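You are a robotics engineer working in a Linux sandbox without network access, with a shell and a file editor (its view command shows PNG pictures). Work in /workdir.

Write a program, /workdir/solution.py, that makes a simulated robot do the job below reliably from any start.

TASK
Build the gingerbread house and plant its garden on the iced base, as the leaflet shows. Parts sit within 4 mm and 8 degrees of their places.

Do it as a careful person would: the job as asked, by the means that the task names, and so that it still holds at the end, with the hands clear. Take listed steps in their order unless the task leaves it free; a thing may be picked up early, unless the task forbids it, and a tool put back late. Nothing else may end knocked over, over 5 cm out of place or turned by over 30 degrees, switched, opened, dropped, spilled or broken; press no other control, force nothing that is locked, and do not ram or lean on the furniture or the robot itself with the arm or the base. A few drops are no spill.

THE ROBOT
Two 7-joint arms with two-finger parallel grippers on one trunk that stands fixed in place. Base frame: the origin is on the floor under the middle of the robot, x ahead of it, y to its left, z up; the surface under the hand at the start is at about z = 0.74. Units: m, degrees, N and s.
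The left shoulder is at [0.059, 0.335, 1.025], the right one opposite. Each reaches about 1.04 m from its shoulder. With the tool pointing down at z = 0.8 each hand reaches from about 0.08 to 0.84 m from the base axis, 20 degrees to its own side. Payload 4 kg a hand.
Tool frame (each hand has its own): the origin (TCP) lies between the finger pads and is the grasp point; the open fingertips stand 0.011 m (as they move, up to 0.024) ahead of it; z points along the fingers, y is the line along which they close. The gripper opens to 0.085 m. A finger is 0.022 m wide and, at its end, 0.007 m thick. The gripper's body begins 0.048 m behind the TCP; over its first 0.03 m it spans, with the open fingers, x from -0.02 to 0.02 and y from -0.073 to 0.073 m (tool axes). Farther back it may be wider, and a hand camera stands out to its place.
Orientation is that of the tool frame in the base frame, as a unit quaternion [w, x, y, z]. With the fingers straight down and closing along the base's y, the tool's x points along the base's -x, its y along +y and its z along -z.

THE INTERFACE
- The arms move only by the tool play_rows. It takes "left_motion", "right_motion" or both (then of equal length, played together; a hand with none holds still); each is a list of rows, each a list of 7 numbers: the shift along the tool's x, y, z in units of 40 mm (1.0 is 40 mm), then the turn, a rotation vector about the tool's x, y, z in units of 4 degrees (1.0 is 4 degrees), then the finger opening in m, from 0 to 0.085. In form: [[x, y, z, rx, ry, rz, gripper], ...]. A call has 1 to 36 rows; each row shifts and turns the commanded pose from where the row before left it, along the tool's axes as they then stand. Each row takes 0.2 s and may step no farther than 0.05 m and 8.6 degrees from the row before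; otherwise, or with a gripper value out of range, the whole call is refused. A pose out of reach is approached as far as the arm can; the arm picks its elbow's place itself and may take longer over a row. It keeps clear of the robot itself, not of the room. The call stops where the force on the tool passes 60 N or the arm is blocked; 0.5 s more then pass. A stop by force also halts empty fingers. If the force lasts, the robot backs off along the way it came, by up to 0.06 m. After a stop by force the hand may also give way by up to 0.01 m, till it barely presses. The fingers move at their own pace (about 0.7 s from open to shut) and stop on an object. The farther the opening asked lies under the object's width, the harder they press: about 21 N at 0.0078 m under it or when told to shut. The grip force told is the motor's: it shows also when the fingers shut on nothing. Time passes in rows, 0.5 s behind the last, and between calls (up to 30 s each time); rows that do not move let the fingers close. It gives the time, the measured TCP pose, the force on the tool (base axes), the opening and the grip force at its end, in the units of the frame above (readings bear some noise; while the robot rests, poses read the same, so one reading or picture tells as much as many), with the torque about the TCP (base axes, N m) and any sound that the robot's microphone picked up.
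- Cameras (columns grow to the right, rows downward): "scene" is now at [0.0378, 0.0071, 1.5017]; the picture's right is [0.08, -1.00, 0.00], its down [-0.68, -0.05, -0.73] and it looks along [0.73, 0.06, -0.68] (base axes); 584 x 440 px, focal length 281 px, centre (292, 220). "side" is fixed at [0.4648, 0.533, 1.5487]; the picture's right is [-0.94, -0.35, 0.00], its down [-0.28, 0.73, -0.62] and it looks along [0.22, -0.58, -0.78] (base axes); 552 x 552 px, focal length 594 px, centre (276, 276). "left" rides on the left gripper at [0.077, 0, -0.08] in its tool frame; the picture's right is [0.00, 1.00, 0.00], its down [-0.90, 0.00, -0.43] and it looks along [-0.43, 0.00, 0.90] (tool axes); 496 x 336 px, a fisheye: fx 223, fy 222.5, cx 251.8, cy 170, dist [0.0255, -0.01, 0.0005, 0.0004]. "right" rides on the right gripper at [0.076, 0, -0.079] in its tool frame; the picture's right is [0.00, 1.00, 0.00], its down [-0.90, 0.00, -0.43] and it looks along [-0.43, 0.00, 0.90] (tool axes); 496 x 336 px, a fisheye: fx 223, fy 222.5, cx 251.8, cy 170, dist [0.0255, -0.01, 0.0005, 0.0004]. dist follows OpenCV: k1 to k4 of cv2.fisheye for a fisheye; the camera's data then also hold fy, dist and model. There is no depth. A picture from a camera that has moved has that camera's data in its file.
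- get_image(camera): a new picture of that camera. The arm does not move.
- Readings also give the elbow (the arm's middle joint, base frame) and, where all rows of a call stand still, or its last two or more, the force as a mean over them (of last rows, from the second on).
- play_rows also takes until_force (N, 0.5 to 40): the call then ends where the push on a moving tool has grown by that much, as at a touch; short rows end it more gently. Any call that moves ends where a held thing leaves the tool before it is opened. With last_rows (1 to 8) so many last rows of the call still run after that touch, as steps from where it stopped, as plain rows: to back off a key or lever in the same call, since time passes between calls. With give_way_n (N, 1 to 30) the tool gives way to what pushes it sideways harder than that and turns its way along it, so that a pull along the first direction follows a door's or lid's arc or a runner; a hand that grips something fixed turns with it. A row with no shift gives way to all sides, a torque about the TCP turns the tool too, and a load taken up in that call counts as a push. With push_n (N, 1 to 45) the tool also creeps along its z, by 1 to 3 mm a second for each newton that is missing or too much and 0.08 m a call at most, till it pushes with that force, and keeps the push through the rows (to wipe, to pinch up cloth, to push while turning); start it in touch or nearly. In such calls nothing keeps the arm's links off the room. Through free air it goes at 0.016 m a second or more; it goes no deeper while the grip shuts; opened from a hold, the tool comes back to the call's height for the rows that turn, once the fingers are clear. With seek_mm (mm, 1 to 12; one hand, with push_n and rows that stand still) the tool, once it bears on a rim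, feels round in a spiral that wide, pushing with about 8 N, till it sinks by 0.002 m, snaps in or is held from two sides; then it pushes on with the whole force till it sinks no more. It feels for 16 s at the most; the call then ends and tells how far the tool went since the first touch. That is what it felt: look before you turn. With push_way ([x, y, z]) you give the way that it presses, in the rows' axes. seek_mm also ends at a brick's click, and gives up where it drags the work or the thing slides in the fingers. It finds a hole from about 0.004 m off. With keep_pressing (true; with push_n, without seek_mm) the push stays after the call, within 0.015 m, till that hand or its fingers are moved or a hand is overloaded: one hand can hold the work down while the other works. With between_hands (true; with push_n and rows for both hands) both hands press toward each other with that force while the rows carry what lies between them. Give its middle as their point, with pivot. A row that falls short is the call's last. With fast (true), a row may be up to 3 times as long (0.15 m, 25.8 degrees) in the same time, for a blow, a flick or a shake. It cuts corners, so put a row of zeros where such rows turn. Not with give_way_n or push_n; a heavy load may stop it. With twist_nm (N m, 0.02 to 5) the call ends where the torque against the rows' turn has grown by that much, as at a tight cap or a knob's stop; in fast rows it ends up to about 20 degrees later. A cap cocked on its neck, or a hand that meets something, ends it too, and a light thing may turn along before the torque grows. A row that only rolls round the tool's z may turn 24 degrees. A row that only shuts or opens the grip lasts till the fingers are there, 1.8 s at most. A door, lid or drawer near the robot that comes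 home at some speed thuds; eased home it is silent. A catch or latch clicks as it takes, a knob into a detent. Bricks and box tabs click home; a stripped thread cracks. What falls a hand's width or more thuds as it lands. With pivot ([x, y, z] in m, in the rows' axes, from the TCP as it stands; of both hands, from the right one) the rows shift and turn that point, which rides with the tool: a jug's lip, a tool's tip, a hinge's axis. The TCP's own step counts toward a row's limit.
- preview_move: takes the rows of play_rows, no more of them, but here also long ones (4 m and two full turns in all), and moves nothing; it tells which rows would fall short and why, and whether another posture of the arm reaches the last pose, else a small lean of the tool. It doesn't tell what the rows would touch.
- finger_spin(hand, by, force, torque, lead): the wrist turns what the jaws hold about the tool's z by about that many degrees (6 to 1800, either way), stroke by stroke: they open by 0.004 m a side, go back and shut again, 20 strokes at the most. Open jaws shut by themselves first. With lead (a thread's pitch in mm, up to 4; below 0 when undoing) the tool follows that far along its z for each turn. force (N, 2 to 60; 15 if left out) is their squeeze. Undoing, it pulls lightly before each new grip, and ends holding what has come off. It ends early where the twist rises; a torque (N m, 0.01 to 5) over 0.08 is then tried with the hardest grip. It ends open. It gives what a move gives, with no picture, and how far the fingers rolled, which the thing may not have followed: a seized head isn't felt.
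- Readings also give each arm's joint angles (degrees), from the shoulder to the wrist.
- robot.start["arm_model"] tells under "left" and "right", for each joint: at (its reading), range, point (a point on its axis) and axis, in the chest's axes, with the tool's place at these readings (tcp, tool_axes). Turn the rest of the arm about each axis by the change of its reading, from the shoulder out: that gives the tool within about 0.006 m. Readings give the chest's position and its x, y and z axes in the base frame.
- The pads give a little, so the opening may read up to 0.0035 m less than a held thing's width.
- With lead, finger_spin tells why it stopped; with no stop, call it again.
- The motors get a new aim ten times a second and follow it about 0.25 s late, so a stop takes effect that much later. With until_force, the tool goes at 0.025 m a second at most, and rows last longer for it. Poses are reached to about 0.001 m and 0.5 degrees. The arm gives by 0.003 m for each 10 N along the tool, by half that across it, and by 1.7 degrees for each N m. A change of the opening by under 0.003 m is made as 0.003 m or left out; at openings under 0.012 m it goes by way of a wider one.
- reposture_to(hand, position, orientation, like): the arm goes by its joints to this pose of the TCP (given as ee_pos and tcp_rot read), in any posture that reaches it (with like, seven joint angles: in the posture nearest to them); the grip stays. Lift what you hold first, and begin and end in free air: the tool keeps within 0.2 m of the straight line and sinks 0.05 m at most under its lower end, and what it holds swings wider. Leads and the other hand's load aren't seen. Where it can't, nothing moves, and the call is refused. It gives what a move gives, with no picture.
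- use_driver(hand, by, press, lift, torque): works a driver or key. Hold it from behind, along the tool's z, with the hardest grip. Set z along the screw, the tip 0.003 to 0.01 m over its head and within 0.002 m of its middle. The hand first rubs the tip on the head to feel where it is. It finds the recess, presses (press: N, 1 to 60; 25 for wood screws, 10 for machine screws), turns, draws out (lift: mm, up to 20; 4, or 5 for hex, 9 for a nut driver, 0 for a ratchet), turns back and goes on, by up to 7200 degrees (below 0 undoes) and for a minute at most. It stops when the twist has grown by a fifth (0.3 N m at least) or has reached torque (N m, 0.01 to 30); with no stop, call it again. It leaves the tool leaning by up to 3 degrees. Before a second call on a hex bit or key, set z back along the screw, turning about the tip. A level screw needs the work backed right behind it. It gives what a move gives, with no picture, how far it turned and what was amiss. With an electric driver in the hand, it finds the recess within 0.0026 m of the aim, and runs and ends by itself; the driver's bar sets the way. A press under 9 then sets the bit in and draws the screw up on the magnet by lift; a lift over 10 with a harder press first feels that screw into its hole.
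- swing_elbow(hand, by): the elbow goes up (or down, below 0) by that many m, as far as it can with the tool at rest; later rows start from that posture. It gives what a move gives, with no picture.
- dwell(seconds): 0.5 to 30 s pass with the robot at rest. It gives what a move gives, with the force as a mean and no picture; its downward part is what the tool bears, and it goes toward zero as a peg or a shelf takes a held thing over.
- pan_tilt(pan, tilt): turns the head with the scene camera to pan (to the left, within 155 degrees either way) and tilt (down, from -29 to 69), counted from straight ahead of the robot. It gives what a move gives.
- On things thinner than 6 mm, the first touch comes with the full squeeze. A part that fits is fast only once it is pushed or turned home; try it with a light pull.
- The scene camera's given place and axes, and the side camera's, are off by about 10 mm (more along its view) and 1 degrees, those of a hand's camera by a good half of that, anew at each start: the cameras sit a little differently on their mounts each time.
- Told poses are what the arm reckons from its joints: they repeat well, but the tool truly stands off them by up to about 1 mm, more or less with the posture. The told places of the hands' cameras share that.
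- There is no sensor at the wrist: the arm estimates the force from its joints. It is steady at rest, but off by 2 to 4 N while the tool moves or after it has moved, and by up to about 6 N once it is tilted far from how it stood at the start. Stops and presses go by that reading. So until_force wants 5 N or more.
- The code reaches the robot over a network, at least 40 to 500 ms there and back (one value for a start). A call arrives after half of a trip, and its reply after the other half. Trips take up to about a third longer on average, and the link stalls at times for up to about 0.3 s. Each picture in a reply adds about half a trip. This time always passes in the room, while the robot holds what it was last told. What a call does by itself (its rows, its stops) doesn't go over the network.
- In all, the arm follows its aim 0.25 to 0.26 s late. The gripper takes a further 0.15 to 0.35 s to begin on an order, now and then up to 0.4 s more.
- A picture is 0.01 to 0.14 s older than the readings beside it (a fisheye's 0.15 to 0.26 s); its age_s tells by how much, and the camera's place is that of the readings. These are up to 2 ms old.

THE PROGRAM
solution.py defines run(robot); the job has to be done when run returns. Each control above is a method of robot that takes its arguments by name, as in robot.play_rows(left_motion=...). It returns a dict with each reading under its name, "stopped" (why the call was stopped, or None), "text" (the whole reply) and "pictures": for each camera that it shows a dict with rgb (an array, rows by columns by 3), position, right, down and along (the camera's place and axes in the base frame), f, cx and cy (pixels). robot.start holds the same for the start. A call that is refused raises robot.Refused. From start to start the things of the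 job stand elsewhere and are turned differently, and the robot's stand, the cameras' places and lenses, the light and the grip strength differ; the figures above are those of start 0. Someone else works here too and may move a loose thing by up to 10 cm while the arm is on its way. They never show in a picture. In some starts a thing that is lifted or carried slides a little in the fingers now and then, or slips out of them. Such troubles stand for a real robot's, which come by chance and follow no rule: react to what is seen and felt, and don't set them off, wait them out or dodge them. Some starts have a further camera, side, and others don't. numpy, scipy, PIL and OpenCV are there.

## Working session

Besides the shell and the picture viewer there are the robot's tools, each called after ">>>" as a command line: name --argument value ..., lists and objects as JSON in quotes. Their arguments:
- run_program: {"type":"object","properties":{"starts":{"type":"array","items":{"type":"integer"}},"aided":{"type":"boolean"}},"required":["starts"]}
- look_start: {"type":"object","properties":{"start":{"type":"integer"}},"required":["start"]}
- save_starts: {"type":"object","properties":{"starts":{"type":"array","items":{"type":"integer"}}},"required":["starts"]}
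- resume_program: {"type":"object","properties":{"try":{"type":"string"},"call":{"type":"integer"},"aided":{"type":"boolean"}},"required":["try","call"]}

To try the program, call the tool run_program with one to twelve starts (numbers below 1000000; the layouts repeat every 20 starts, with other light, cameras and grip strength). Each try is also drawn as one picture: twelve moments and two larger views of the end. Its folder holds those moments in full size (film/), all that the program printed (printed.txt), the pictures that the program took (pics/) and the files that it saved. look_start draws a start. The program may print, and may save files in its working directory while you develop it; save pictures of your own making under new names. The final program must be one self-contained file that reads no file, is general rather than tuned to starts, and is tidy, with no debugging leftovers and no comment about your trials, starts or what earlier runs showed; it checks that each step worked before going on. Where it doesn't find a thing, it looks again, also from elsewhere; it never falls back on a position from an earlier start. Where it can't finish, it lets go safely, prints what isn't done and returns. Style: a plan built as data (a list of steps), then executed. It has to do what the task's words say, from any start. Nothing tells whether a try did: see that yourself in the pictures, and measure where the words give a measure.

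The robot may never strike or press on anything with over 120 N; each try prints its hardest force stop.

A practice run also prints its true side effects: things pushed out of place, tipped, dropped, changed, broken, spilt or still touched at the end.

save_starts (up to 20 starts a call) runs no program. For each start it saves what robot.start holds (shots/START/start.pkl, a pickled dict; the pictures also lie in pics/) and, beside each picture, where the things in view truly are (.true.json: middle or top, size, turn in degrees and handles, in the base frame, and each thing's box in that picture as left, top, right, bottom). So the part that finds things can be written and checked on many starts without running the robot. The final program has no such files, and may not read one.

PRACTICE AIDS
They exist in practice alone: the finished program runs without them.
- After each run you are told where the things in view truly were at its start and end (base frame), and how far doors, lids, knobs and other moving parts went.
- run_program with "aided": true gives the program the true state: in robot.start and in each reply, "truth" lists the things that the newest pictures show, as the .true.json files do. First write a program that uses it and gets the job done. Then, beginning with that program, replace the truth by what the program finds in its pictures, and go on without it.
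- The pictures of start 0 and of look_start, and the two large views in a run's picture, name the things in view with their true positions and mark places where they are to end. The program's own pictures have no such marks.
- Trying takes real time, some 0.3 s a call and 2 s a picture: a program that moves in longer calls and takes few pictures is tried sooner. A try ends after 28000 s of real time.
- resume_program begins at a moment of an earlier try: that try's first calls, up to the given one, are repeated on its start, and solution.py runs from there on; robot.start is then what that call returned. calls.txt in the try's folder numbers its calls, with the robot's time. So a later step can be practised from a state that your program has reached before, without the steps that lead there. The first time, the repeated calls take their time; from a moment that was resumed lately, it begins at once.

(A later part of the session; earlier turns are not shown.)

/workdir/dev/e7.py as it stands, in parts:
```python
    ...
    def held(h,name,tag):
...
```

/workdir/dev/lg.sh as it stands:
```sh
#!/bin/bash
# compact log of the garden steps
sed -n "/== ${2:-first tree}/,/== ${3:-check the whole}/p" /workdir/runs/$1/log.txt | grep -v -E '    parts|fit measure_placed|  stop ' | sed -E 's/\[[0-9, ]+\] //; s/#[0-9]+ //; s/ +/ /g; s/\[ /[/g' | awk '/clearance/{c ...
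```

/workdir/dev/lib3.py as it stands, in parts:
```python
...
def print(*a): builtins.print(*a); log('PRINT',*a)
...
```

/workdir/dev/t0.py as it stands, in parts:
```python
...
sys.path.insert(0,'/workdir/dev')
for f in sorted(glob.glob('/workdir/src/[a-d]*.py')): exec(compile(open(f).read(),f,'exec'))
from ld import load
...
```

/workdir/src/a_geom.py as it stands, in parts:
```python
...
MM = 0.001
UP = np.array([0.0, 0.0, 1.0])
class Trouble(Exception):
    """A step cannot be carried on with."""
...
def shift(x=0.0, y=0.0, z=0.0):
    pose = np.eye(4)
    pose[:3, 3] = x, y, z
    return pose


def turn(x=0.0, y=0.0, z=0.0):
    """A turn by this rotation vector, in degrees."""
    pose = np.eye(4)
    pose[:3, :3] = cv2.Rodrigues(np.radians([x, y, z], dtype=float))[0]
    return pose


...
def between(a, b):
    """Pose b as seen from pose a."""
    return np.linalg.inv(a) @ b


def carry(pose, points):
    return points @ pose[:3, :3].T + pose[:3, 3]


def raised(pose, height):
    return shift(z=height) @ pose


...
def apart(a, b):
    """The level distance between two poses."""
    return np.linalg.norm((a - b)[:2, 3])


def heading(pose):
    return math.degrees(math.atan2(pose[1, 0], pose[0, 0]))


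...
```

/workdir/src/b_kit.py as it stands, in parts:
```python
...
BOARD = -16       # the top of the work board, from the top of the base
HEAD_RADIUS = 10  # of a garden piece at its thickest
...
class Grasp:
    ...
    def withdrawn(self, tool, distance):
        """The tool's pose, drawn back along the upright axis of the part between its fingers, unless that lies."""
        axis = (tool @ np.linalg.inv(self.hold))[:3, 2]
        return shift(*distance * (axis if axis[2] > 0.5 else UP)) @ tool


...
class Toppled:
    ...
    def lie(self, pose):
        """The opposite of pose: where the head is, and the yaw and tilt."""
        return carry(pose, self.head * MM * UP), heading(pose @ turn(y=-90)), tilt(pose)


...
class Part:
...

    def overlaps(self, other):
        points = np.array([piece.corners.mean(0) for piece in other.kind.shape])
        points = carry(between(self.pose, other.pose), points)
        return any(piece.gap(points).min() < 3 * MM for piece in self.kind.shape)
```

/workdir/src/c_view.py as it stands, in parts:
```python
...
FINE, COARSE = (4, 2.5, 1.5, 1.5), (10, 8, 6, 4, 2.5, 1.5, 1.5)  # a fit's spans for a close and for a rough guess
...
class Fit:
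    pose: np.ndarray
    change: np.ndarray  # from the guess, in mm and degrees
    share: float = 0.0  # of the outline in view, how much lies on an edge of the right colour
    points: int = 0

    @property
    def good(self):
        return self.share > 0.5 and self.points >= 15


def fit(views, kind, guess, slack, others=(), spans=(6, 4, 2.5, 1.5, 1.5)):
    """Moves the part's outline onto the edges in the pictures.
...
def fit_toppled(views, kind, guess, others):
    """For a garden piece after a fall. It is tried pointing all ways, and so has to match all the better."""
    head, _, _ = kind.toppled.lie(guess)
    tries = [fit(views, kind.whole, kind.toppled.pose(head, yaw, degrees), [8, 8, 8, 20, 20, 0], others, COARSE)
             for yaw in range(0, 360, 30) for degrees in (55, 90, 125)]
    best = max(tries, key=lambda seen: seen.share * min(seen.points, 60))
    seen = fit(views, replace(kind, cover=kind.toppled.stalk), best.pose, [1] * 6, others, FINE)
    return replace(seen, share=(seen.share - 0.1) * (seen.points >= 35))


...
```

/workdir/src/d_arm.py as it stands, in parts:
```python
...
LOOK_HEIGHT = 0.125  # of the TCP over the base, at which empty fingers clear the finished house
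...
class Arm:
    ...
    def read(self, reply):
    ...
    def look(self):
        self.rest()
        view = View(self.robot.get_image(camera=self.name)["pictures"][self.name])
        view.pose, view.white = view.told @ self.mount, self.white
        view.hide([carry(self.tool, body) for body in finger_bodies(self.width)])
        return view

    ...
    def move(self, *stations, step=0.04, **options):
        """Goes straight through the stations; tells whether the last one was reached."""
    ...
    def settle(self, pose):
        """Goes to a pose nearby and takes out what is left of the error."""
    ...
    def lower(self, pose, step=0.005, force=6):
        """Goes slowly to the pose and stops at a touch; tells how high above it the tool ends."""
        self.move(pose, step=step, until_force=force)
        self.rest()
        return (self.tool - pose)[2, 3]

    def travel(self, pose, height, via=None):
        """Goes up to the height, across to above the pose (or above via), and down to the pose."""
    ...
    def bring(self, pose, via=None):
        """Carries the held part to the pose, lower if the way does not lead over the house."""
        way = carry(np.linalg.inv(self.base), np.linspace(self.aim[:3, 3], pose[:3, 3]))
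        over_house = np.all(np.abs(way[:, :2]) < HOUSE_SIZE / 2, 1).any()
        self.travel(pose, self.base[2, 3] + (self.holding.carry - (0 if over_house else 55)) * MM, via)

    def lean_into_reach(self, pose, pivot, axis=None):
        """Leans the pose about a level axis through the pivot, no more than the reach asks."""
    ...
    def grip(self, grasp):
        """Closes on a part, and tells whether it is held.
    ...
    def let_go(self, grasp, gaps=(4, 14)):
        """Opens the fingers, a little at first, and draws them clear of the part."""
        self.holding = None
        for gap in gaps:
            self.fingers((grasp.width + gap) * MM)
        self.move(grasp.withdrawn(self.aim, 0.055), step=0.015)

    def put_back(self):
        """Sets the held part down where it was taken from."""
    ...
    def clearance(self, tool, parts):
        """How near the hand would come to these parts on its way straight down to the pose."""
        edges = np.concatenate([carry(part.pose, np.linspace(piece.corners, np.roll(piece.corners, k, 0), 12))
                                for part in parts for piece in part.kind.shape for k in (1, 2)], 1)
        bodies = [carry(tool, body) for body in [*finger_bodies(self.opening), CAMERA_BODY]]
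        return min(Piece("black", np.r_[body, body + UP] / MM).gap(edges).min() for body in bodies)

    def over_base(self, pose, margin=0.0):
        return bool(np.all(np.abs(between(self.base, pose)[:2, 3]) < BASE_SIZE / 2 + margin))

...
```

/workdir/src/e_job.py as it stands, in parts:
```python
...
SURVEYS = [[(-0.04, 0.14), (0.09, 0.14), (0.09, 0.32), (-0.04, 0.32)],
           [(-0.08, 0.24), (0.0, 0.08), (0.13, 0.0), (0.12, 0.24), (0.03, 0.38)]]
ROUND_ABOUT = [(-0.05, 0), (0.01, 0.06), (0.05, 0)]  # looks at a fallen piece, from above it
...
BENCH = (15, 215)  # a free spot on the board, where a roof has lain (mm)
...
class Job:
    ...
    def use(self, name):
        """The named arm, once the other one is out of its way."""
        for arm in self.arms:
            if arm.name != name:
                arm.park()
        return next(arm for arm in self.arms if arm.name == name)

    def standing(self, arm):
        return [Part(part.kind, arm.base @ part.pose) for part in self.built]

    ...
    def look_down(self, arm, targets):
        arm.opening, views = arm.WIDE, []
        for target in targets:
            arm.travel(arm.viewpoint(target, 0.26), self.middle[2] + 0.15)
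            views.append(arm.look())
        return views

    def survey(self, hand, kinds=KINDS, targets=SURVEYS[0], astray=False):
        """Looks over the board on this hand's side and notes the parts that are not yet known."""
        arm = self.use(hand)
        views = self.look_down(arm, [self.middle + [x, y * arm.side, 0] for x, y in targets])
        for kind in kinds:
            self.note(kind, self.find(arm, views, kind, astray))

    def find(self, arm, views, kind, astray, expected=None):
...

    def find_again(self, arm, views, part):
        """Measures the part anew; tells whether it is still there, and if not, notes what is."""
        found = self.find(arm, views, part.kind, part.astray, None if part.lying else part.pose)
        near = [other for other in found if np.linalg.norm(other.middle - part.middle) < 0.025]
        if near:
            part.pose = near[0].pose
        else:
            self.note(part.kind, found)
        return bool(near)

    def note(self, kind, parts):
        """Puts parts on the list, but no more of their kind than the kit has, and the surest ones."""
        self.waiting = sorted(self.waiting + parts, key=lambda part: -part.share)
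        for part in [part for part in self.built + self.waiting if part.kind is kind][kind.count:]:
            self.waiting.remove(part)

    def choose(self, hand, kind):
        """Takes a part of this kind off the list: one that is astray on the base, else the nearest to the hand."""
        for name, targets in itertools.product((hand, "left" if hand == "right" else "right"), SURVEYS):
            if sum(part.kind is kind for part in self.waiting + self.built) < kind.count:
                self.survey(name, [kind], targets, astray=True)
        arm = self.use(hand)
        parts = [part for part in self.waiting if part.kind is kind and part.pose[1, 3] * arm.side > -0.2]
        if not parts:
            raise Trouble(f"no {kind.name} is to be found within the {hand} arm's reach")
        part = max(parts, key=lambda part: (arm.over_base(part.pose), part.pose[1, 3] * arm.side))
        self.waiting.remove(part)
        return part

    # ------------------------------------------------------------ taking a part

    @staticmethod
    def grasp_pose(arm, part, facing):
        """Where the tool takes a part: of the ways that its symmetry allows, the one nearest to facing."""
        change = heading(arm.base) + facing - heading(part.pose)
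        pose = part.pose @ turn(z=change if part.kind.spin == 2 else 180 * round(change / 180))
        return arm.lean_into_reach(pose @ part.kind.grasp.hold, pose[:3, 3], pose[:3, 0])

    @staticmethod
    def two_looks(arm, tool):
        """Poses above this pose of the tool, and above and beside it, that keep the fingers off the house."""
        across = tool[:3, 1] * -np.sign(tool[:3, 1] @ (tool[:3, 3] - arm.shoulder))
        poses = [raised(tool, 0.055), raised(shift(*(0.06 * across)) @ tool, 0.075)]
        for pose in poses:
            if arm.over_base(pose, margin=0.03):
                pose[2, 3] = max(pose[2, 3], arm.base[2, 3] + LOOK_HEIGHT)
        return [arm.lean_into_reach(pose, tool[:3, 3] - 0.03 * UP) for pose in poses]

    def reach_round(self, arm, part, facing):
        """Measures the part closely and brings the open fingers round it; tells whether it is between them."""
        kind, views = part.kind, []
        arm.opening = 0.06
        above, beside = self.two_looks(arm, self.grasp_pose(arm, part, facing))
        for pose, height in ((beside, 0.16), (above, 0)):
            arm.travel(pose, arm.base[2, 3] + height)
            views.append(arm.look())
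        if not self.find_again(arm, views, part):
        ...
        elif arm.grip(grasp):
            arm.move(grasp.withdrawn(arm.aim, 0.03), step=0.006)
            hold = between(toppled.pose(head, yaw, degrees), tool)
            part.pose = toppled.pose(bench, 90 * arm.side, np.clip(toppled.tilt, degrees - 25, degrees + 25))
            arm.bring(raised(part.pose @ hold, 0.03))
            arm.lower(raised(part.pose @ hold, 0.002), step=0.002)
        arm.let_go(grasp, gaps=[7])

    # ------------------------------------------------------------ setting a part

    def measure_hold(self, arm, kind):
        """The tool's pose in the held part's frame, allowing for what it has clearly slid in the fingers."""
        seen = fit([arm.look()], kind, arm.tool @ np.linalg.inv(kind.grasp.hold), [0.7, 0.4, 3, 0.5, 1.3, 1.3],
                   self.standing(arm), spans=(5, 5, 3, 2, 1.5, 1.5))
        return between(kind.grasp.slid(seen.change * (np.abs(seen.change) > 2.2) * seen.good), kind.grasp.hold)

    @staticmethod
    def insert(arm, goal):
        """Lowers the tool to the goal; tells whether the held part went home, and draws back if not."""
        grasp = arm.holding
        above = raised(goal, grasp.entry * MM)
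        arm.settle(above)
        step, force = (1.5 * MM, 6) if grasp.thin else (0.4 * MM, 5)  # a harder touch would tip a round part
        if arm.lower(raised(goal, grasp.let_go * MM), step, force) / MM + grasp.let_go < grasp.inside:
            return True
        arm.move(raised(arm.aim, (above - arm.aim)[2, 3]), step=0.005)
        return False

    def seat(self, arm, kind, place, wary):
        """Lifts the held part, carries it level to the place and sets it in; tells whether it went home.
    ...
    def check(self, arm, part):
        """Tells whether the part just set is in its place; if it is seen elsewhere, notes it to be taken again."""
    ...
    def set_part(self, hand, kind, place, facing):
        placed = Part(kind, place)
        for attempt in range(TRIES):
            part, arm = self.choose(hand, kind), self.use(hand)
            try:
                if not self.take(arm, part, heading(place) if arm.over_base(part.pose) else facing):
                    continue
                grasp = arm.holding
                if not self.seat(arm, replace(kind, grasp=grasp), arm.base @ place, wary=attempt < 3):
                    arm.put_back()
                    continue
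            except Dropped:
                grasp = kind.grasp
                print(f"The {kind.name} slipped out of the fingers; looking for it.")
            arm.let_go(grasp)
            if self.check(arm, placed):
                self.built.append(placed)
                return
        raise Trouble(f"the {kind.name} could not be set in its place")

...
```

View /workdir/v/a.png

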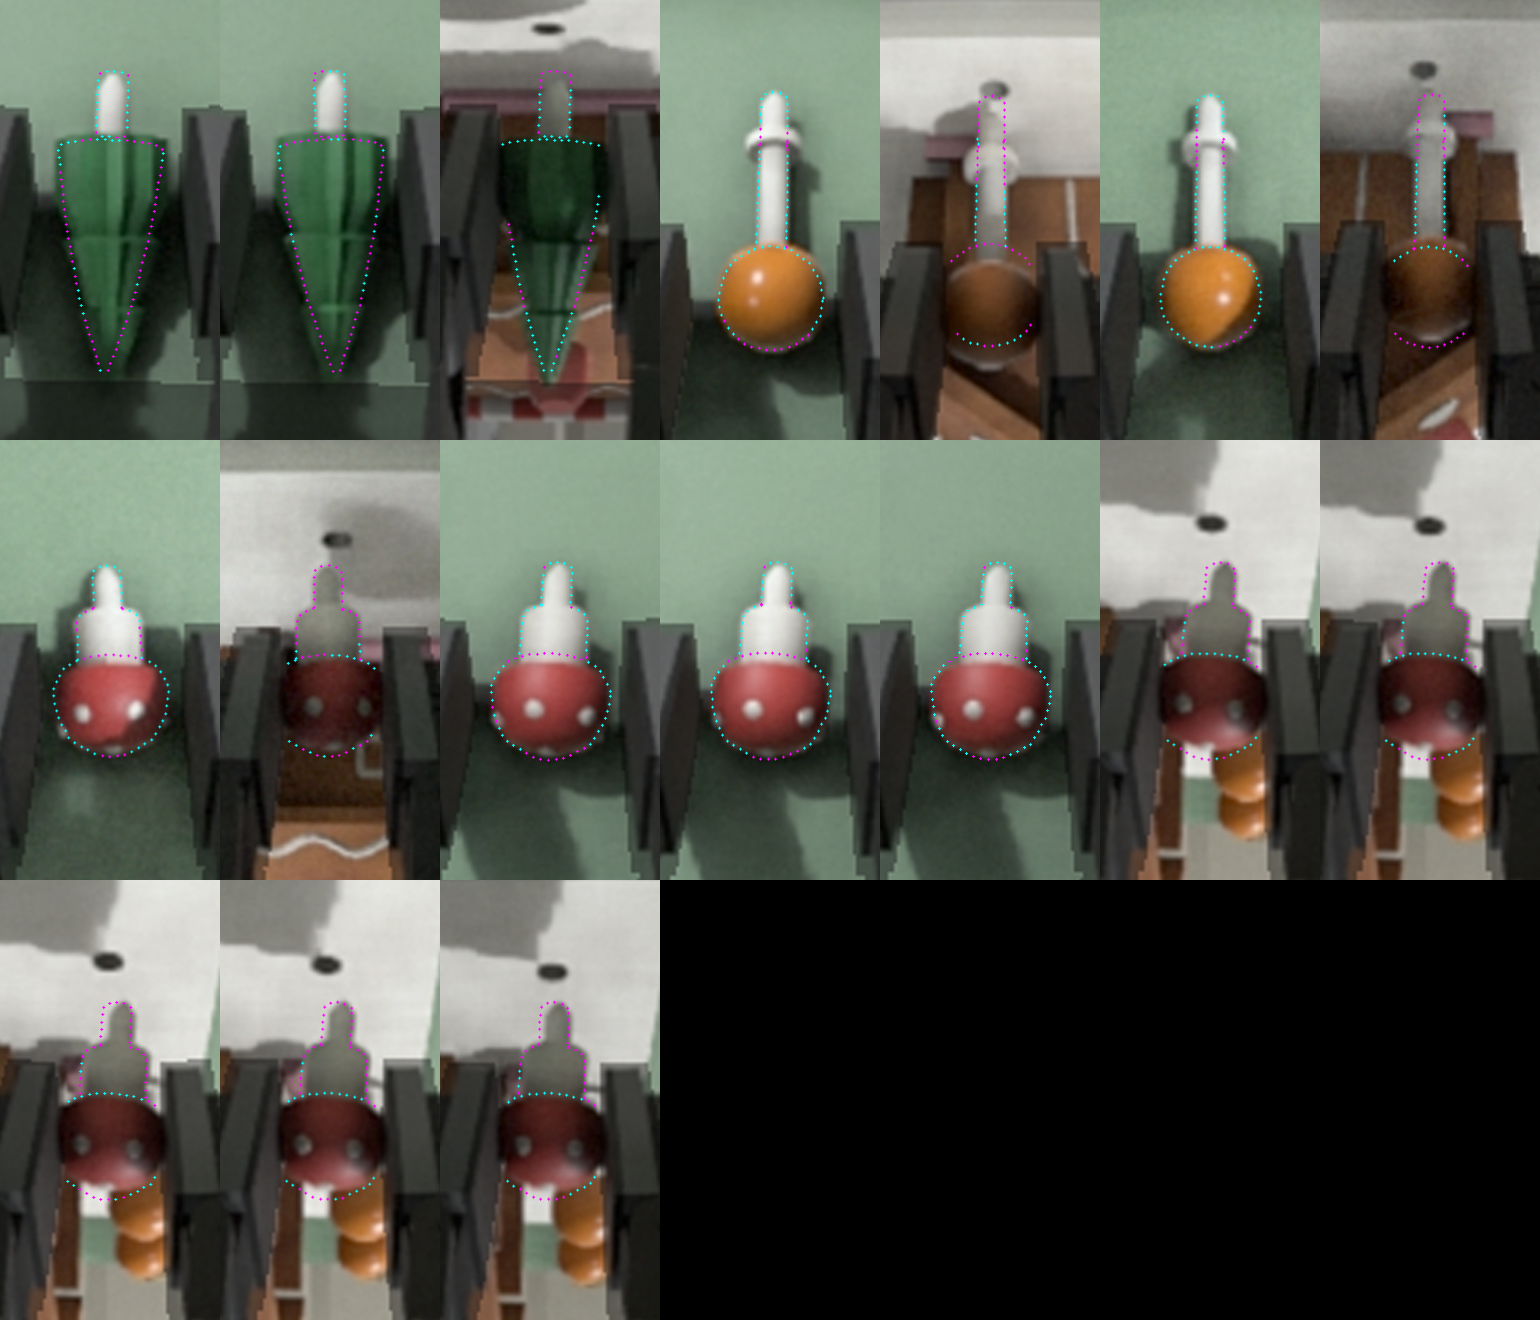

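```bash
cd /workdir && cat > dev/ed.py <<'E'
def sub(f,a,b):
    f='/workdir/src/'+f; s=open(f).read(); assert s.count(a)==1,(f,a,s.count(a)); open(f,'w').write(s.replace(a,b))
def cut(f,a,b,new):
    f='/workdir/src/'+f; s=open(f).read(); i=s.index(a); j=s.index(b,i) if b else len(s); open(f,'w').write(s[:i]+new+s[j:])
A,B,C,D,E='a_geom.py','b_kit.py','c_view.py','d_arm.py','e_job.py'
E
python - <<'X'
exec(open('dev/ed.py').read())
cut(E,'    def find_again(','    def note(','')
cut(E,'    def choose(','    # ------------------------------------------------------------ setting','''    def choose(self, hand, kind):
        """Takes a part of this kind off the list: one that has fallen, else the nearest to the hand."""
        for name, targets in itertools.product((hand, "left" if hand == "right" else "right"), SURVEYS):
            if sum(part.kind is kind for part in self.waiting + self.built) < kind.count:
                self.survey(name, [kind], targets, astray=True)
        arm = self.use(hand)
        parts = [part for part in self.waiting if part.kind is kind and part.pose[1, 3] * arm.side > -0.2]
        if not parts:
            raise Trouble(f"no {kind.name} is to be found within the {hand} arm's reach")
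        part = max(parts, key=lambda part: (part.lying or arm.over_base(part.pose), part.pose[1, 3] * arm.side))
        self.waiting.remove(part)
        return part

    # ------------------------------------------------------------ taking a part

    @staticmethod
    def grasp_pose(arm, part, facing):
        """Where the tool takes a part: of the ways that its symmetry allows, the one nearest to facing."""
        if part.lying:
            return part.pose @ part.model.grasp.hold
        change = heading(arm.base) + facing - heading(part.pose)
        pose = part.pose @ turn(z=change if part.kind.spin == 2 else 180 * round(change / 180))
        return arm.lean_into_reach(pose @ part.kind.grasp.hold, pose[:3, 3], pose[:3, 0])

    @staticmethod
    def two_looks(arm, tool):
        """Poses above this pose of the tool, and above and beside it, that keep the fingers off the house."""
        across = tool[:3, 1] * -np.sign(tool[:3, 1] @ (tool[:3, 3] - arm.shoulder))
        poses = [raised(tool, 0.055), raised(shift(*(0.06 * across)) @ tool, 0.075)]
        for pose in poses:
            if arm.over_base(pose, margin=0.03):
                pose[2, 3] = max(pose[2, 3], arm.base[2, 3] + LOOK_HEIGHT)
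        return [arm.lean_into_reach(pose, tool[:3, 3] - 0.03 * UP) for pose in poses]

    def look_at(self, arm, part, facing):
        if part.lying:
            return self.look_down(arm, [part.middle + [x, y * arm.side, -0.02] for x, y in ROUND_ABOUT])
        arm.opening, views = 0.06, []
        above, beside = self.two_looks(arm, self.grasp_pose(arm, part, facing))
        for pose, height in ((beside, 0.16), (above, 0)):
            arm.travel(pose, arm.base[2, 3] + height)
            views.append(arm.look())
        return views

    def reach_round(self, arm, part, facing, views):
        """Lowers the open fingers round the part; tells whether it is between them, and draws back if not."""
        model, others = part.model, self.standing(arm)
        tool = self.grasp_pose(arm, part, facing)
        arm.opening = model.grasp.opening * MM
        arm.settle(model.grasp.withdrawn(tool, 0.055))
        if arm.lower(tool) < 2.5 * MM:
            view = arm.look()
            slack = [0.5, 3, 3, 3, 0.3, 0] if part.lying else [3, 3, 0.5, 0.3, 0.3, 3]
            there = fit([view], model, part.pose, slack, others, FINE)
            if there.share > 0.35 and apart(there.pose, part.pose) < 3 * MM:
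                part.pose = fit([*views, view], model, part.pose, slack, others, FINE).pose
                arm.settle(self.grasp_pose(arm, part, facing))
                return True
        arm.move(model.grasp.withdrawn(arm.aim, 0.055), step=0.015)
        return False

    def take(self, arm, part, facing):
        """Measures the part closely and closes the fingers on it; tells whether it is held."""
        views = self.look_at(arm, part, facing)
        found = self.find(arm, views, part.kind, part.astray, None if part.lying else part.pose)
        near = [other for other in found if np.linalg.norm(other.middle - part.middle) < 0.025]
        if not near:
            self.note(part.kind, found)
            return False
        part.pose = near[0].pose
        if (not part.lying or self.make_ready(arm, part)) and self.reach_round(arm, part, facing, views):
            if arm.grip(part.model.grasp):
                return True
            arm.let_go(part.model.grasp)
        self.waiting.append(part)
        return False

    # ------------------------------------------------------------ a garden piece that has fallen

    def make_ready(self, arm, part):
        """Slants the hand over the piece and tells so, if it lies on the bench; else works it toward there."""
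        toppled = part.kind.toppled
        bench = carry(arm.base, np.array([BENCH[0], BENCH[1] * arm.side, BOARD + HEAD_RADIUS]) * MM)
        head, yaw, degrees = toppled.lie(part.pose)
        if np.linalg.norm(head - bench) > 0.022 or abs(yaw - 90 * arm.side) > 18 or abs(degrees - toppled.tilt) > 20:
            self.lay_out(arm, part, bench)
            return False
        part.pose = toppled.pose([*head[:2], bench[2]], yaw, toppled.tilt)
        arm.opening = toppled.grasp.opening * MM
        arm.travel(raised(part.pose @ toppled.grasp.hold, 0.055), arm.base[2, 3] + LOOK_HEIGHT)
        return True

    def lay_out(self, arm, part, bench):
        """Takes the piece by its head from above and lays it on the bench, with its pin toward the house."""
        toppled, others = part.kind.toppled, self.waiting + self.standing(arm)
        grasp = replace(toppled.grasp, height=0, lean=0, back=18)
        head, yaw, degrees = toppled.lie(part.pose)
        outward = np.cross(UP, head - self.middle) / np.linalg.norm(head - self.middle)
        tools = [arm.lean_into_reach(shift(*head) @ turn(*lean * outward) @ turn(z=yaw + half) @ grasp.hold, head)
                 for lean in (0, 16) for half in (0, 180)]
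        arm.opening = grasp.opening * MM
        tool = max(tools, key=lambda tool: min(arm.clearance(tool, others), 0.01))
        if arm.clearance(tool, others) < MM:
            raise Trouble(f"the {part.kind.name} lies too near to the other parts to be taken")
        arm.travel(grasp.withdrawn(tool, 0.03), arm.base[2, 3] + 0.15)
        if arm.lower(tool, step=0.002) > 3 * MM:  # a finger stands on an edge: roll the piece away from it
            aside = shift(*0.014 * tool[:3, 1] * np.sign(tool[:3, 1] @ (bench - head)))
            arm.move(raised(arm.aim, 0.002), raised(aside @ arm.aim, 0.002), step=0.002, until_force=6)
        elif arm.grip(grasp):
            arm.move(grasp.withdrawn(arm.aim, 0.03), step=0.006)
            hold = between(toppled.pose(head, yaw, degrees), tool)
            part.pose = toppled.pose(bench, 90 * arm.side, np.clip(toppled.tilt, degrees - 25, degrees + 25))
            arm.bring(raised(part.pose @ hold, 0.03))
            arm.lower(raised(part.pose @ hold, 0.002), step=0.002)
        arm.let_go(grasp, gaps=[7])

''')
sub(B,'''
    @property
    def whole(self):
        """A garden piece as it shows and is taken when it lies on its side."""
        return replace(self, shape=self.shape + self.toppled.stalk, grasp=self.toppled.grasp)
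''','''
    @property
    def on_its_side(self):
        """A garden piece as it shows and is taken when it lies."""
        return replace(self, shape=self.shape + self.toppled.stalk, grasp=self.toppled.grasp)
''')
sub(B,'''    def overlaps(self''','''    @property
    def model(self):
        return self.kind.on_its_side if self.lying else self.kind

    def overlaps(self''')
sub(C,'''    head, _, _ = kind.toppled.lie(guess)
    tries = [fit(views, kind.whole, kind.toppled.pose(head, yaw, degrees), [8, 8, 8, 20, 20, 0], others, COARSE)
             for yaw in range(0, 360, 30) for degrees in (55, 90, 125)]
''','''    head, _, _ = kind.toppled.lie(guess)
    poses = [kind.toppled.pose(head, yaw, degrees) for yaw in range(0, 360, 30) for degrees in (55, 90, 125)]
    tries = [fit(views, kind.on_its_side, pose, [8, 8, 8, 20, 20, 0], others, COARSE) for pose in poses]
''')
cut(E,'''                grasp = arm.holding
                if not self.seat''','''            if self.check(''','''                if not self.seat(arm, replace(kind, grasp=arm.holding), arm.base @ place, wary=attempt < 3):
                    arm.put_back()
                    continue
            except Dropped:
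                print(f"The {kind.name} slipped out of the fingers; looking for it.")
            arm.let_go(part.model.grasp)
''')
X
sed -i "s/^wrap(Job,'find_again'.*/wrap(Job,'make_ready',lambda s,r,arm,p:r)\n_find=Job.find\ndef find(s,*a):\n    P=_find(s,*a)\n    if sys._getframe(1).f_code.co_name=='take' and any(p.lying for p in P) or not P: log('    found',*[tinfo(p)+' %.2f'%p.share for p in P])\n    return P\nJob.find=find/" dev/inj5.py
sed -i "s/grep -v -E '/grep -v -E 'tilt0$|False sq 0.[0-9]$|/" dev/lg.sh; dev/mk.sh dev dev/inj5.py
```

```text
1342 solution.py
```

>>> run_program --starts '[906,907,908,909]' --aided true

```text
start 906: the program ran to its end; ended at 2210 s after 1424 calls; force stops 0; side effects: house lollipop4 on the floor; picture: runs/048_start906/film.png
truly, at the start (base frame, m): gingerbread wall middle [0.723, 0.235, 0.773], turned -90.0 degrees; gingerbread gable middle [0.793, 0.235, 0.792], turned -90.0 degrees; gingerbread roof middle [0.648, 0.235, 0.759], turned 0.0 degrees; gingerbread wall middle [0.723, -0.255, 0.773], turned -90.0 degrees; gingerbread gable middle [0.793, -0.255, 0.792], turned -90.0 degrees; gingerbread roof middle [0.648, -0.255, 0.759], turned 0.0 degrees; peppermint stick middle [0.799, -0.01, 0.764], turned 0.0 degrees; sugar tree middle [0.568, 0.155, 0.78], turned -90.0 degrees; sugar tree middle [0.568, 0.251, 0.78], turned -90.0 degrees; sugar tree middle [0.568, -0.25, 0.78], turned -90.0 degrees; orange lollipop middle [0.568, 0.203, 0.78], turned -90.0 degrees; orange lollipop middle [0.568, -0.31, 0.78], turned -90.0 degrees; red toadstool middle [0.568, 0.299, 0.771], turned -90.0 degrees; red toadstool middle [0.568, -0.19, 0.771], turned -90.0 degrees; iced base middle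 [0.653, -0.01, 0.759], turned -90.0 degrees; green work board middle [0.683, -0.01, 0.752], turned -90.0 degrees
truly, at the end (base frame, m): gingerbread wall middle [0.653, 0.03, 0.789], turned 180.0 degrees; gingerbread gable middle [0.613, -0.01, 0.808], turned -90.0 degrees; gingerbread roof middle [0.652, 0.025, 0.842], turned 90.0 degrees; gingerbread wall middle [0.653, -0.05, 0.789], turned 0.0 degrees; gingerbread gable middle [0.693, -0.01, 0.808], turned -90.0 degrees; gingerbread roof middle [0.653, -0.045, 0.842], turned -90.0 degrees; peppermint stick middle [0.653, -0.01, 0.858], turned -90.0 degrees; sugar tree middle [0.571, 0.009, 0.773], turned 16.0 degrees; sugar tree middle [0.712, 0.086, 0.78], turned -90.0 degrees; sugar tree middle [0.713, -0.107, 0.78], turned -45.0 degrees; orange lollipop middle [0.6, 0.067, 0.772], turned -68.0 degrees; orange lollipop middle [0.297, -0.398, 0.008], turned -44.0 degrees; red toadstool middle [0.633, 0.087, 0.771], turned -106.0 degrees; red toadstool middle [0.582, -0.106, 0.773], turned -119.0 degrees
The tree slipped out of the fingers; looking for it.
The tree slipped out of the fingers; looking for it.
The tree slipped out of the fingers; looking for it.
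FAILED third tree the tree lies too near to the other parts to be taken
The lollipop slipped out of the fingers; looking for it.
FAILED right lollipop no lollipop is to be found within the right arm's reach
The lollipop slipped out of the fingers; looking for it.
FAILED left lollipop the lollipop could not be set in its place
The toadstool slipped out of the fingers; looking for it.
The toadstool slipped out of the fingers; looking for it.
FAILED check the whole not seen in place: toadstool
The house is built and the garden planted.

start 907: the program ran to its end; ended at 2620 s after 1732 calls; force stops 0; side effects: none; picture: runs/048_start907/film.png
truly, at the start (base frame, m): gingerbread wall middle [0.723, 0.235, 0.773], turned -90.0 degrees; gingerbread gable middle [0.793, 0.235, 0.792], turned -90.0 degrees; gingerbread roof middle [0.648, 0.235, 0.759], turned 0.0 degrees; gingerbread wall middle [0.723, -0.255, 0.773], turned -90.0 degrees; gingerbread gable middle [0.793, -0.255, 0.792], turned -90.0 degrees; gingerbread roof middle [0.648, -0.255, 0.759], turned 0.0 degrees; peppermint stick middle [0.799, -0.01, 0.764], turned 0.0 degrees; sugar tree middle [0.568, 0.155, 0.78], turned -90.0 degrees; sugar tree middle [0.568, 0.251, 0.78], turned -90.0 degrees; sugar tree middle [0.568, -0.25, 0.78], turned -90.0 degrees; orange lollipop middle [0.568, 0.203, 0.78], turned -90.0 degrees; orange lollipop middle [0.568, -0.31, 0.78], turned -90.0 degrees; red toadstool middle [0.568, 0.299, 0.771], turned -90.0 degrees; red toadstool middle [0.568, -0.19, 0.771], turned -90.0 degrees; iced base middle [0.653, -0.01, 0.759], turned -90.0 degrees; green work board middle [0.683, -0.01, 0.752], turned -90.0 degrees
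truly, at the end (base frame, m): gingerbread wall middle [0.654, 0.029, 0.789], turned -180.0 degrees; gingerbread gable middle [0.614, -0.011, 0.808], turned -90.0 degrees; gingerbread roof middle [0.651, 0.032, 0.842], turned 104.0 degrees; gingerbread wall middle [0.654, -0.051, 0.789], turned 0.0 degrees; gingerbread gable middle [0.694, -0.01, 0.808], turned -90.0 degrees; gingerbread roof middle [0.654, -0.046, 0.842], turned -90.0 degrees; peppermint stick middle [0.657, -0.005, 0.855], turned -81.0 degrees; sugar tree middle [0.654, -0.108, 0.78], turned 155.0 degrees; sugar tree middle [0.713, 0.087, 0.78], turned 170.0 degrees; sugar tree middle [0.714, -0.108, 0.78], turned -169.0 degrees; orange lollipop middle [0.596, 0.077, 0.772], turned -119.0 degrees; orange lollipop middle [0.562, -0.245, 0.772], turned -171.0 degrees; red toadstool middle [0.633, 0.087, 0.771], turned 57.0 degrees; red toadstool middle [0.585, -0.107, 0.773], turned -58.0 degrees
The stick slipped out of the fingers; looking for it.
The tree slipped out of the fingers; looking for it.
The tree slipped out of the fingers; looking for it.
The tree slipped out of the fingers; looking for it.
The tree slipped out of the fingers; looking for it.
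The lollipop slipped out of the fingers; looking for it.
FAILED right lollipop the lollipop could not be set in its place
The lollipop slipped out of the fingers; looking for it.
FAILED left lollipop the lollipop could not be set in its place
The toadstool slipped out of the fingers; looking for it.
The toadstool slipped out of the fingers; looking for it.
FAILED check the whole not seen in place: gable, roof, stick
The house is built and the garden planted.

start 908: the program ran to its end; ended at 2529 s after 1392 calls; force stops 0; side effects: none; picture: runs/048_start908/film.png
truly, at the start (base frame, m): gingerbread wall middle [0.723, 0.235, 0.773], turned -90.0 degrees; gingerbread gable middle [0.793, 0.235, 0.792], turned -90.0 degrees; gingerbread roof middle [0.648, 0.235, 0.759], turned 0.0 degrees; gingerbread wall middle [0.723, -0.255, 0.773], turned -90.0 degrees; gingerbread gable middle [0.793, -0.255, 0.792], turned -90.0 degrees; gingerbread roof middle [0.648, -0.255, 0.759], turned 0.0 degrees; peppermint stick middle [0.799, -0.01, 0.764], turned 0.0 degrees; sugar tree middle [0.568, 0.155, 0.78], turned -90.0 degrees; sugar tree middle [0.568, 0.251, 0.78], turned -90.0 degrees; sugar tree middle [0.568, -0.25, 0.78], turned -90.0 degrees; orange lollipop middle [0.568, 0.203, 0.78], turned -90.0 degrees; orange lollipop middle [0.568, -0.31, 0.78], turned -90.0 degrees; red toadstool middle [0.568, 0.299, 0.771], turned -90.0 degrees; red toadstool middle [0.568, -0.19, 0.771], turned -90.0 degrees; iced base middle [0.653, -0.01, 0.759], turned -90.0 degrees; green work board middle [0.683, -0.01, 0.752], turned -90.0 degrees
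truly, at the end (base frame, m): gingerbread wall middle [0.653, 0.03, 0.789], turned -180.0 degrees; gingerbread gable middle [0.613, -0.01, 0.808], turned -90.0 degrees; gingerbread roof middle [0.653, 0.025, 0.842], turned 90.0 degrees; gingerbread wall middle [0.653, -0.05, 0.789], turned 0.0 degrees; gingerbread gable middle [0.693, -0.01, 0.808], turned -90.0 degrees; gingerbread roof middle [0.653, -0.045, 0.842], turned -90.0 degrees; peppermint stick middle [0.653, -0.01, 0.858], turned -90.0 degrees; sugar tree middle [0.654, -0.107, 0.78], turned -90.0 degrees; sugar tree middle [0.713, 0.087, 0.78], turned -117.0 degrees; sugar tree middle [0.713, -0.107, 0.78], turned -27.0 degrees; orange lollipop middle [0.575, 0.019, 0.78], turned -117.0 degrees; orange lollipop middle [0.592, -0.201, 0.765], turned -59.0 degrees; red toadstool middle [0.633, 0.087, 0.771], turned -10.0 degrees; red toadstool middle [0.583, -0.101, 0.771], turned -84.0 degrees
The tree slipped out of the fingers; looking for it.
The tree slipped out of the fingers; looking for it.
The tree slipped out of the fingers; looking for it.
The lollipop slipped out of the fingers; looking for it.
FAILED right lollipop the lollipop could not be set in its place
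The lollipop slipped out of the fingers; looking for it.
The toadstool slipped out of the fingers; looking for it.
The toadstool slipped out of the fingers; looking for it.
The house is built and the garden planted.

start 909: the program ran to its end; ended at 2645 s after 1339 calls; force stops 0; side effects: none; picture: runs/048_start909/film.png
truly, at the start (base frame, m): gingerbread wall middle [0.723, 0.235, 0.773], turned -90.0 degrees; gingerbread gable middle [0.793, 0.235, 0.792], turned -90.0 degrees; gingerbread roof middle [0.648, 0.235, 0.759], turned 0.0 degrees; gingerbread wall middle [0.723, -0.255, 0.773], turned -90.0 degrees; gingerbread gable middle [0.793, -0.255, 0.792], turned -90.0 degrees; gingerbread roof middle [0.648, -0.255, 0.759], turned 0.0 degrees; peppermint stick middle [0.799, -0.01, 0.764], turned 0.0 degrees; sugar tree middle [0.568, 0.155, 0.78], turned -90.0 degrees; sugar tree middle [0.568, 0.251, 0.78], turned -90.0 degrees; sugar tree middle [0.568, -0.25, 0.78], turned -90.0 degrees; orange lollipop middle [0.568, 0.203, 0.78], turned -90.0 degrees; orange lollipop middle [0.568, -0.31, 0.78], turned -90.0 degrees; red toadstool middle [0.568, 0.299, 0.771], turned -90.0 degrees; red toadstool middle [0.568, -0.19, 0.771], turned -90.0 degrees; iced base middle [0.653, -0.01, 0.759], turned -90.0 degrees; green work board middle [0.683, -0.01, 0.752], turned -90.0 degrees
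truly, at the end (base frame, m): gingerbread wall middle [0.653, 0.029, 0.789], turned 179.0 degrees; gingerbread gable middle [0.613, -0.01, 0.808], turned -90.0 degrees; gingerbread roof middle [0.652, 0.025, 0.842], turned 89.0 degrees; gingerbread wall middle [0.653, -0.05, 0.789], turned 0.0 degrees; gingerbread gable middle [0.693, -0.011, 0.808], turned -90.0 degrees; gingerbread roof middle [0.653, -0.045, 0.842], turned -91.0 degrees; peppermint stick middle [0.652, -0.01, 0.859], turned 89.0 degrees; sugar tree middle [0.653, -0.107, 0.78], turned 172.0 degrees; sugar tree middle [0.712, 0.087, 0.78], turned -95.0 degrees; sugar tree middle [0.713, -0.108, 0.78], turned -45.0 degrees; orange lollipop middle [0.568, 0.041, 0.772], turned -175.0 degrees; orange lollipop middle [0.575, -0.041, 0.78], turned 3.0 degrees; red toadstool middle [0.632, 0.087, 0.771], turned -5.0 degrees; red toadstool middle [0.582, -0.1, 0.771], turned -90.0 degrees
The stick slipped out of the fingers; looking for it.
The tree slipped out of the fingers; looking for it.
The tree slipped out of the fingers; looking for it.
The tree slipped out of the fingers; looking for it.
The lollipop slipped out of the fingers; looking for it.
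The lollipop slipped out of the fingers; looking for it.
FAILED left lollipop the lollipop lies too near to the other parts to be taken
The toadstool slipped out of the fingers; looking for it.
The toadstool slipped out of the fingers; looking for it.
The house is built and the garden planted.
```

```bash
cd /workdir && wc -l src/*.py && cat src/b_kit.py
```

```text
   89 src/a_geom.py
  186 src/b_kit.py
  358 src/c_view.py
  211 src/d_arm.py
  385 src/e_job.py
 1229 total


# ---------------------------------------------------------------- the kit (mm unless scaled by MM)

TABLE = 0.74
BOARD = -16       # the top of the work board, from the top of the base
HEAD_RADIUS = 10  # of a garden piece at its thickest
BASE_SIZE = np.array([190, 240]) * MM
HOUSE_SIZE = np.array([150, 170]) * MM  # with room for the fingers
# The base's frame lies in the middle of its top, with x along the ridge of the house.
TREE_HOLES = [(60, 96.5), (60, -97), (0, -97)]
LOLLIPOP_HOLES = [(-78, -30), (-78, 30)]
TOADSTOOL_HOLES = [(-20, 96.5), (-70, -90)]
HOLES = np.array([(x, y, 0) for x, y in TREE_HOLES + LOLLIPOP_HOLES + TOADSTOOL_HOLES]) * MM


class Piece:
    """A convex bit of a part, all of one colour."""

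    def __init__(self, colour, corners):
        self.colour = colour
        self.corners = np.array(corners, float) * MM
        self.faces = np.unique(ConvexHull(self.corners).equations.round(7), axis=0)

    def gap(self, points):
        """About how far the points lie outside the piece."""
        return (points @ self.faces[:, :3].T + self.faces[:, 3]).max(-1)


def plate(outline, thickness=6):
    """A piece of upright gingerbread with this outline in x and z."""
    return Piece("brown", [(x, side * thickness / 2, z) for x, z in outline for side in (-1, 1)])


def oblong(x0, x1, z0, z1):
    return [(x0, z0), (x1, z0), (x1, z1), (x0, z1)]


def ring(radius, count=16):
    return [(radius * math.cos(a), radius * math.sin(a)) for a in np.arange(count) * 2 * math.pi / count]


def lathed(colour, profile):
    """A round piece from its (radius, height) profile."""
    return Piece(colour, [(x, y, z) for radius, z in profile for x, y in ring(radius)])


def mirrored(*outlines):
    return [plate([(side * x, z) for x, z in outline]) for outline in outlines for side in (-1, 1)]


@dataclass
class Grasp:
    height: float        # of the point that the fingers aim at, above the part's origin
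    width: float         # of the part there
    ask: float           # the opening that holds it without crushing it
    opening: float       # with which the fingers come down
    entry: float         # how far above its seat it is still clear of everything
    inside: float = 8    # a touch lower than this above its seat shows that it has gone in
    lean: float = 0      # of the hand, in the plane of the fingers' pads (degrees)
    back: float = 0      # how far the TCP stays behind that point
    let_go: float = -1   # how far above its seat it is let go
    carry: float = 176   # the height of the TCP over the base at which it clears the house

    @property
    def thin(self):
        """Whether it is a plate, which bears only a light squeeze and so slides when it meets something."""
        return self.width < 10

    @property
    def hold(self):
        """The tool's pose in the part's frame."""
        return shift(z=self.height * MM) @ DOWN @ turn(y=self.lean) @ shift(z=-self.back * MM)

    def slid(self, v):
        """A small movement of the part about the grasped point (mm and degrees)."""
        return shift(z=self.height * MM) @ twist(v) @ shift(z=-self.height * MM)

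    def withdrawn(self, tool, distance):
        """The tool's pose, drawn back along the upright axis of the part between its fingers, unless that lies."""
        axis = (tool @ np.linalg.inv(self.hold))[:3, 2]
        return shift(*distance * (axis if axis[2] > 0.5 else UP)) @ tool


@dataclass
class Toppled:
    """What it takes to stand a garden piece up again."""
    stalk: list   # its white pieces, which show the way that it points
    head: float   # the height of its thickest place
    tilt: float   # of its axis, when it lies on a level top
    grasp: Grasp  # slanted so far that the hand is clear of the top both when it lies and when it stands

    def pose(self, head, yaw, degrees):
        """Its pose with the head at this point, tipped over toward the yaw."""
        return shift(*head) @ turn(z=yaw) @ turn(y=degrees) @ shift(z=-self.head * MM)

    def lie(self, pose):
        """The opposite of pose: where the head is, and the yaw and tilt."""
        return carry(pose, self.head * MM * UP), heading(pose @ turn(y=-90)), tilt(pose)


@dataclass(eq=False)
class Kind:
    name: str
    count: int
    shape: list
    grasp: Grasp
    rest: float          # the height of its origin before it is used, from the top of the base
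    slices: tuple        # the heights on it at which it is searched for
    spin: int = None     # the axis, if any, about which it looks the same from all sides
    cover: tuple = ()    # pale pieces and holders, which only hide some of its outline
    fallen: tuple = ()   # the heights of its origin, if it can be taken again as it lies after a fall
    echoes: tuple = ()   # the shifts along its x after which it looks nearly the same
    toppled: Toppled = None

    @property
    def on_its_side(self):
        """A garden piece as it shows and is taken when it lies."""
        return replace(self, shape=self.shape + self.toppled.stalk, grasp=self.toppled.grasp)


RAILS = [Piece("wood", [(x, side * y, z) for x in (-32, 32) for y in (3.3, 10) for z in (-1, 11)]) for side in (-1, 1)]
BANDS = [Piece(("red", "white")[k % 2], [(x, *yz) for x in (10 * k - 55, 10 * k - 45) for yz in ring(6)])
         for k in range(11)]
BALL = [(10 * math.sin(a), 36 + 10 * math.cos(a)) for a in np.linspace(0.2, 2.94, 9)]
PIN = lathed("white", [(3, -12), (3, 0)])

WALL = Kind("wall", 2,
            [plate(oblong(-54.5, 54.5, 0, 25)), plate(oblong(-36.5, 36.5, 0, 50)),
             *mirrored(oblong(43.5, 54.5, 0, 50))],
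            Grasp(height=45, width=6, ask=5.3, opening=28, entry=16, inside=3),
            rest=-16, slices=(20, 44, 58), cover=RAILS)
GABLE = Kind("gable", 2,
             [plate([(-54.5, 26), (54.5, 26), (54.5, 49.5), (0, 87.5), (-54.5, 49.5)]),
              plate(oblong(-36.5, 36.5, 0, 50)),
              *mirrored(oblong(43.5, 54.5, 0, 49.5), [(50, 45), (60.2, 56), (66, 52.7), (54.5, 37.5)])],
             Grasp(height=68, width=6, ask=5.3, opening=28, entry=58, lean=12),
             rest=-16, slices=(20, 44, 72), cover=RAILS)
ROOF = Kind("roof", 2,
            [plate(oblong(-32.2, 32.2, 0, 5), 109.5), lathed("red", [(9, 5), (9, 15), (7.5, 20), (5, 24)])],
            Grasp(height=31, width=17.5, ask=14.5, opening=35, entry=20, inside=4, carry=138),
            rest=-16, slices=(4, 16), fallen=(-20, -8, 0))
STICK = Kind("stick", 1, BANDS[::2],
             Grasp(height=0, width=12, ask=9.1, opening=26, entry=20, lean=25, back=21.5, let_go=3, carry=142),
             rest=0, slices=(2,), spin=0, cover=BANDS[1::2], fallen=(-18, -10, 6), echoes=(-20, 20))
TREE = Kind("tree", 3, [lathed("green", [(10.3, 3), (8, 18.5), (4.8, 33), (0.7, 45.7)])],
            Grasp(height=26.5, width=22, ask=19, opening=36, entry=23),
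            rest=0, slices=(10, 22), spin=2,
            toppled=Toppled([PIN], head=7, tilt=103, grasp=Grasp(
                height=4, width=22, ask=18.5, opening=30, entry=23, lean=-45, back=22.5, let_go=3)))
LOLLIPOP = Kind("lollipop", 2, [lathed("orange", BALL)],
                Grasp(height=36, width=19.5, ask=16.5, opening=36, entry=23, lean=-15, back=12),
                rest=0, slices=(36,), spin=2,
                toppled=Toppled([PIN, lathed("white", [(3, 0), (3, 27)])], head=36, tilt=83, grasp=Grasp(
                    height=32, width=19.5, ask=16.5, opening=30, entry=23, lean=-30, back=22)))
TOADSTOOL = Kind("toadstool", 2, [lathed("red", [(9.7, 12), (11.5, 15.5), (10.5, 20.5), (8.3, 25), (3.5, 28)])],
                 Grasp(height=30, width=20.7, ask=17.7, opening=36, entry=23),
                 rest=0, slices=(19,), spin=2,
                 toppled=Toppled([PIN, lathed("white", [(6.5, 0), (6.5, 13)])], head=17, tilt=75, grasp=Grasp(
                     height=13, width=20.7, ask=17.7, opening=30, entry=23, lean=-30, back=21)))
KINDS = [GABLE, WALL, ROOF, STICK, TREE, LOLLIPOP, TOADSTOOL]


@dataclass(eq=False)
class Part:
    kind: Kind
    pose: np.ndarray
    share: float = 1.0    # how well the pictures bore it out
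    astray: bool = False  # whether it had been lost, and so may lie askew or on another level

    @property
    def middle(self):
        return carry(self.pose, np.concatenate([piece.corners for piece in self.kind.shape]).mean(0))

    @property
    def lying(self):
        return self.kind.toppled is not None and tilt(self.pose) > 12

    @property
    def model(self):
        return self.kind.on_its_side if self.lying else self.kind

    def overlaps(self, other):
        points = np.array([piece.corners.mean(0) for piece in other.kind.shape])
        points = carry(between(self.pose, other.pose), points)
        return any(piece.gap(points).min() < 3 * MM for piece in self.kind.shape)
```

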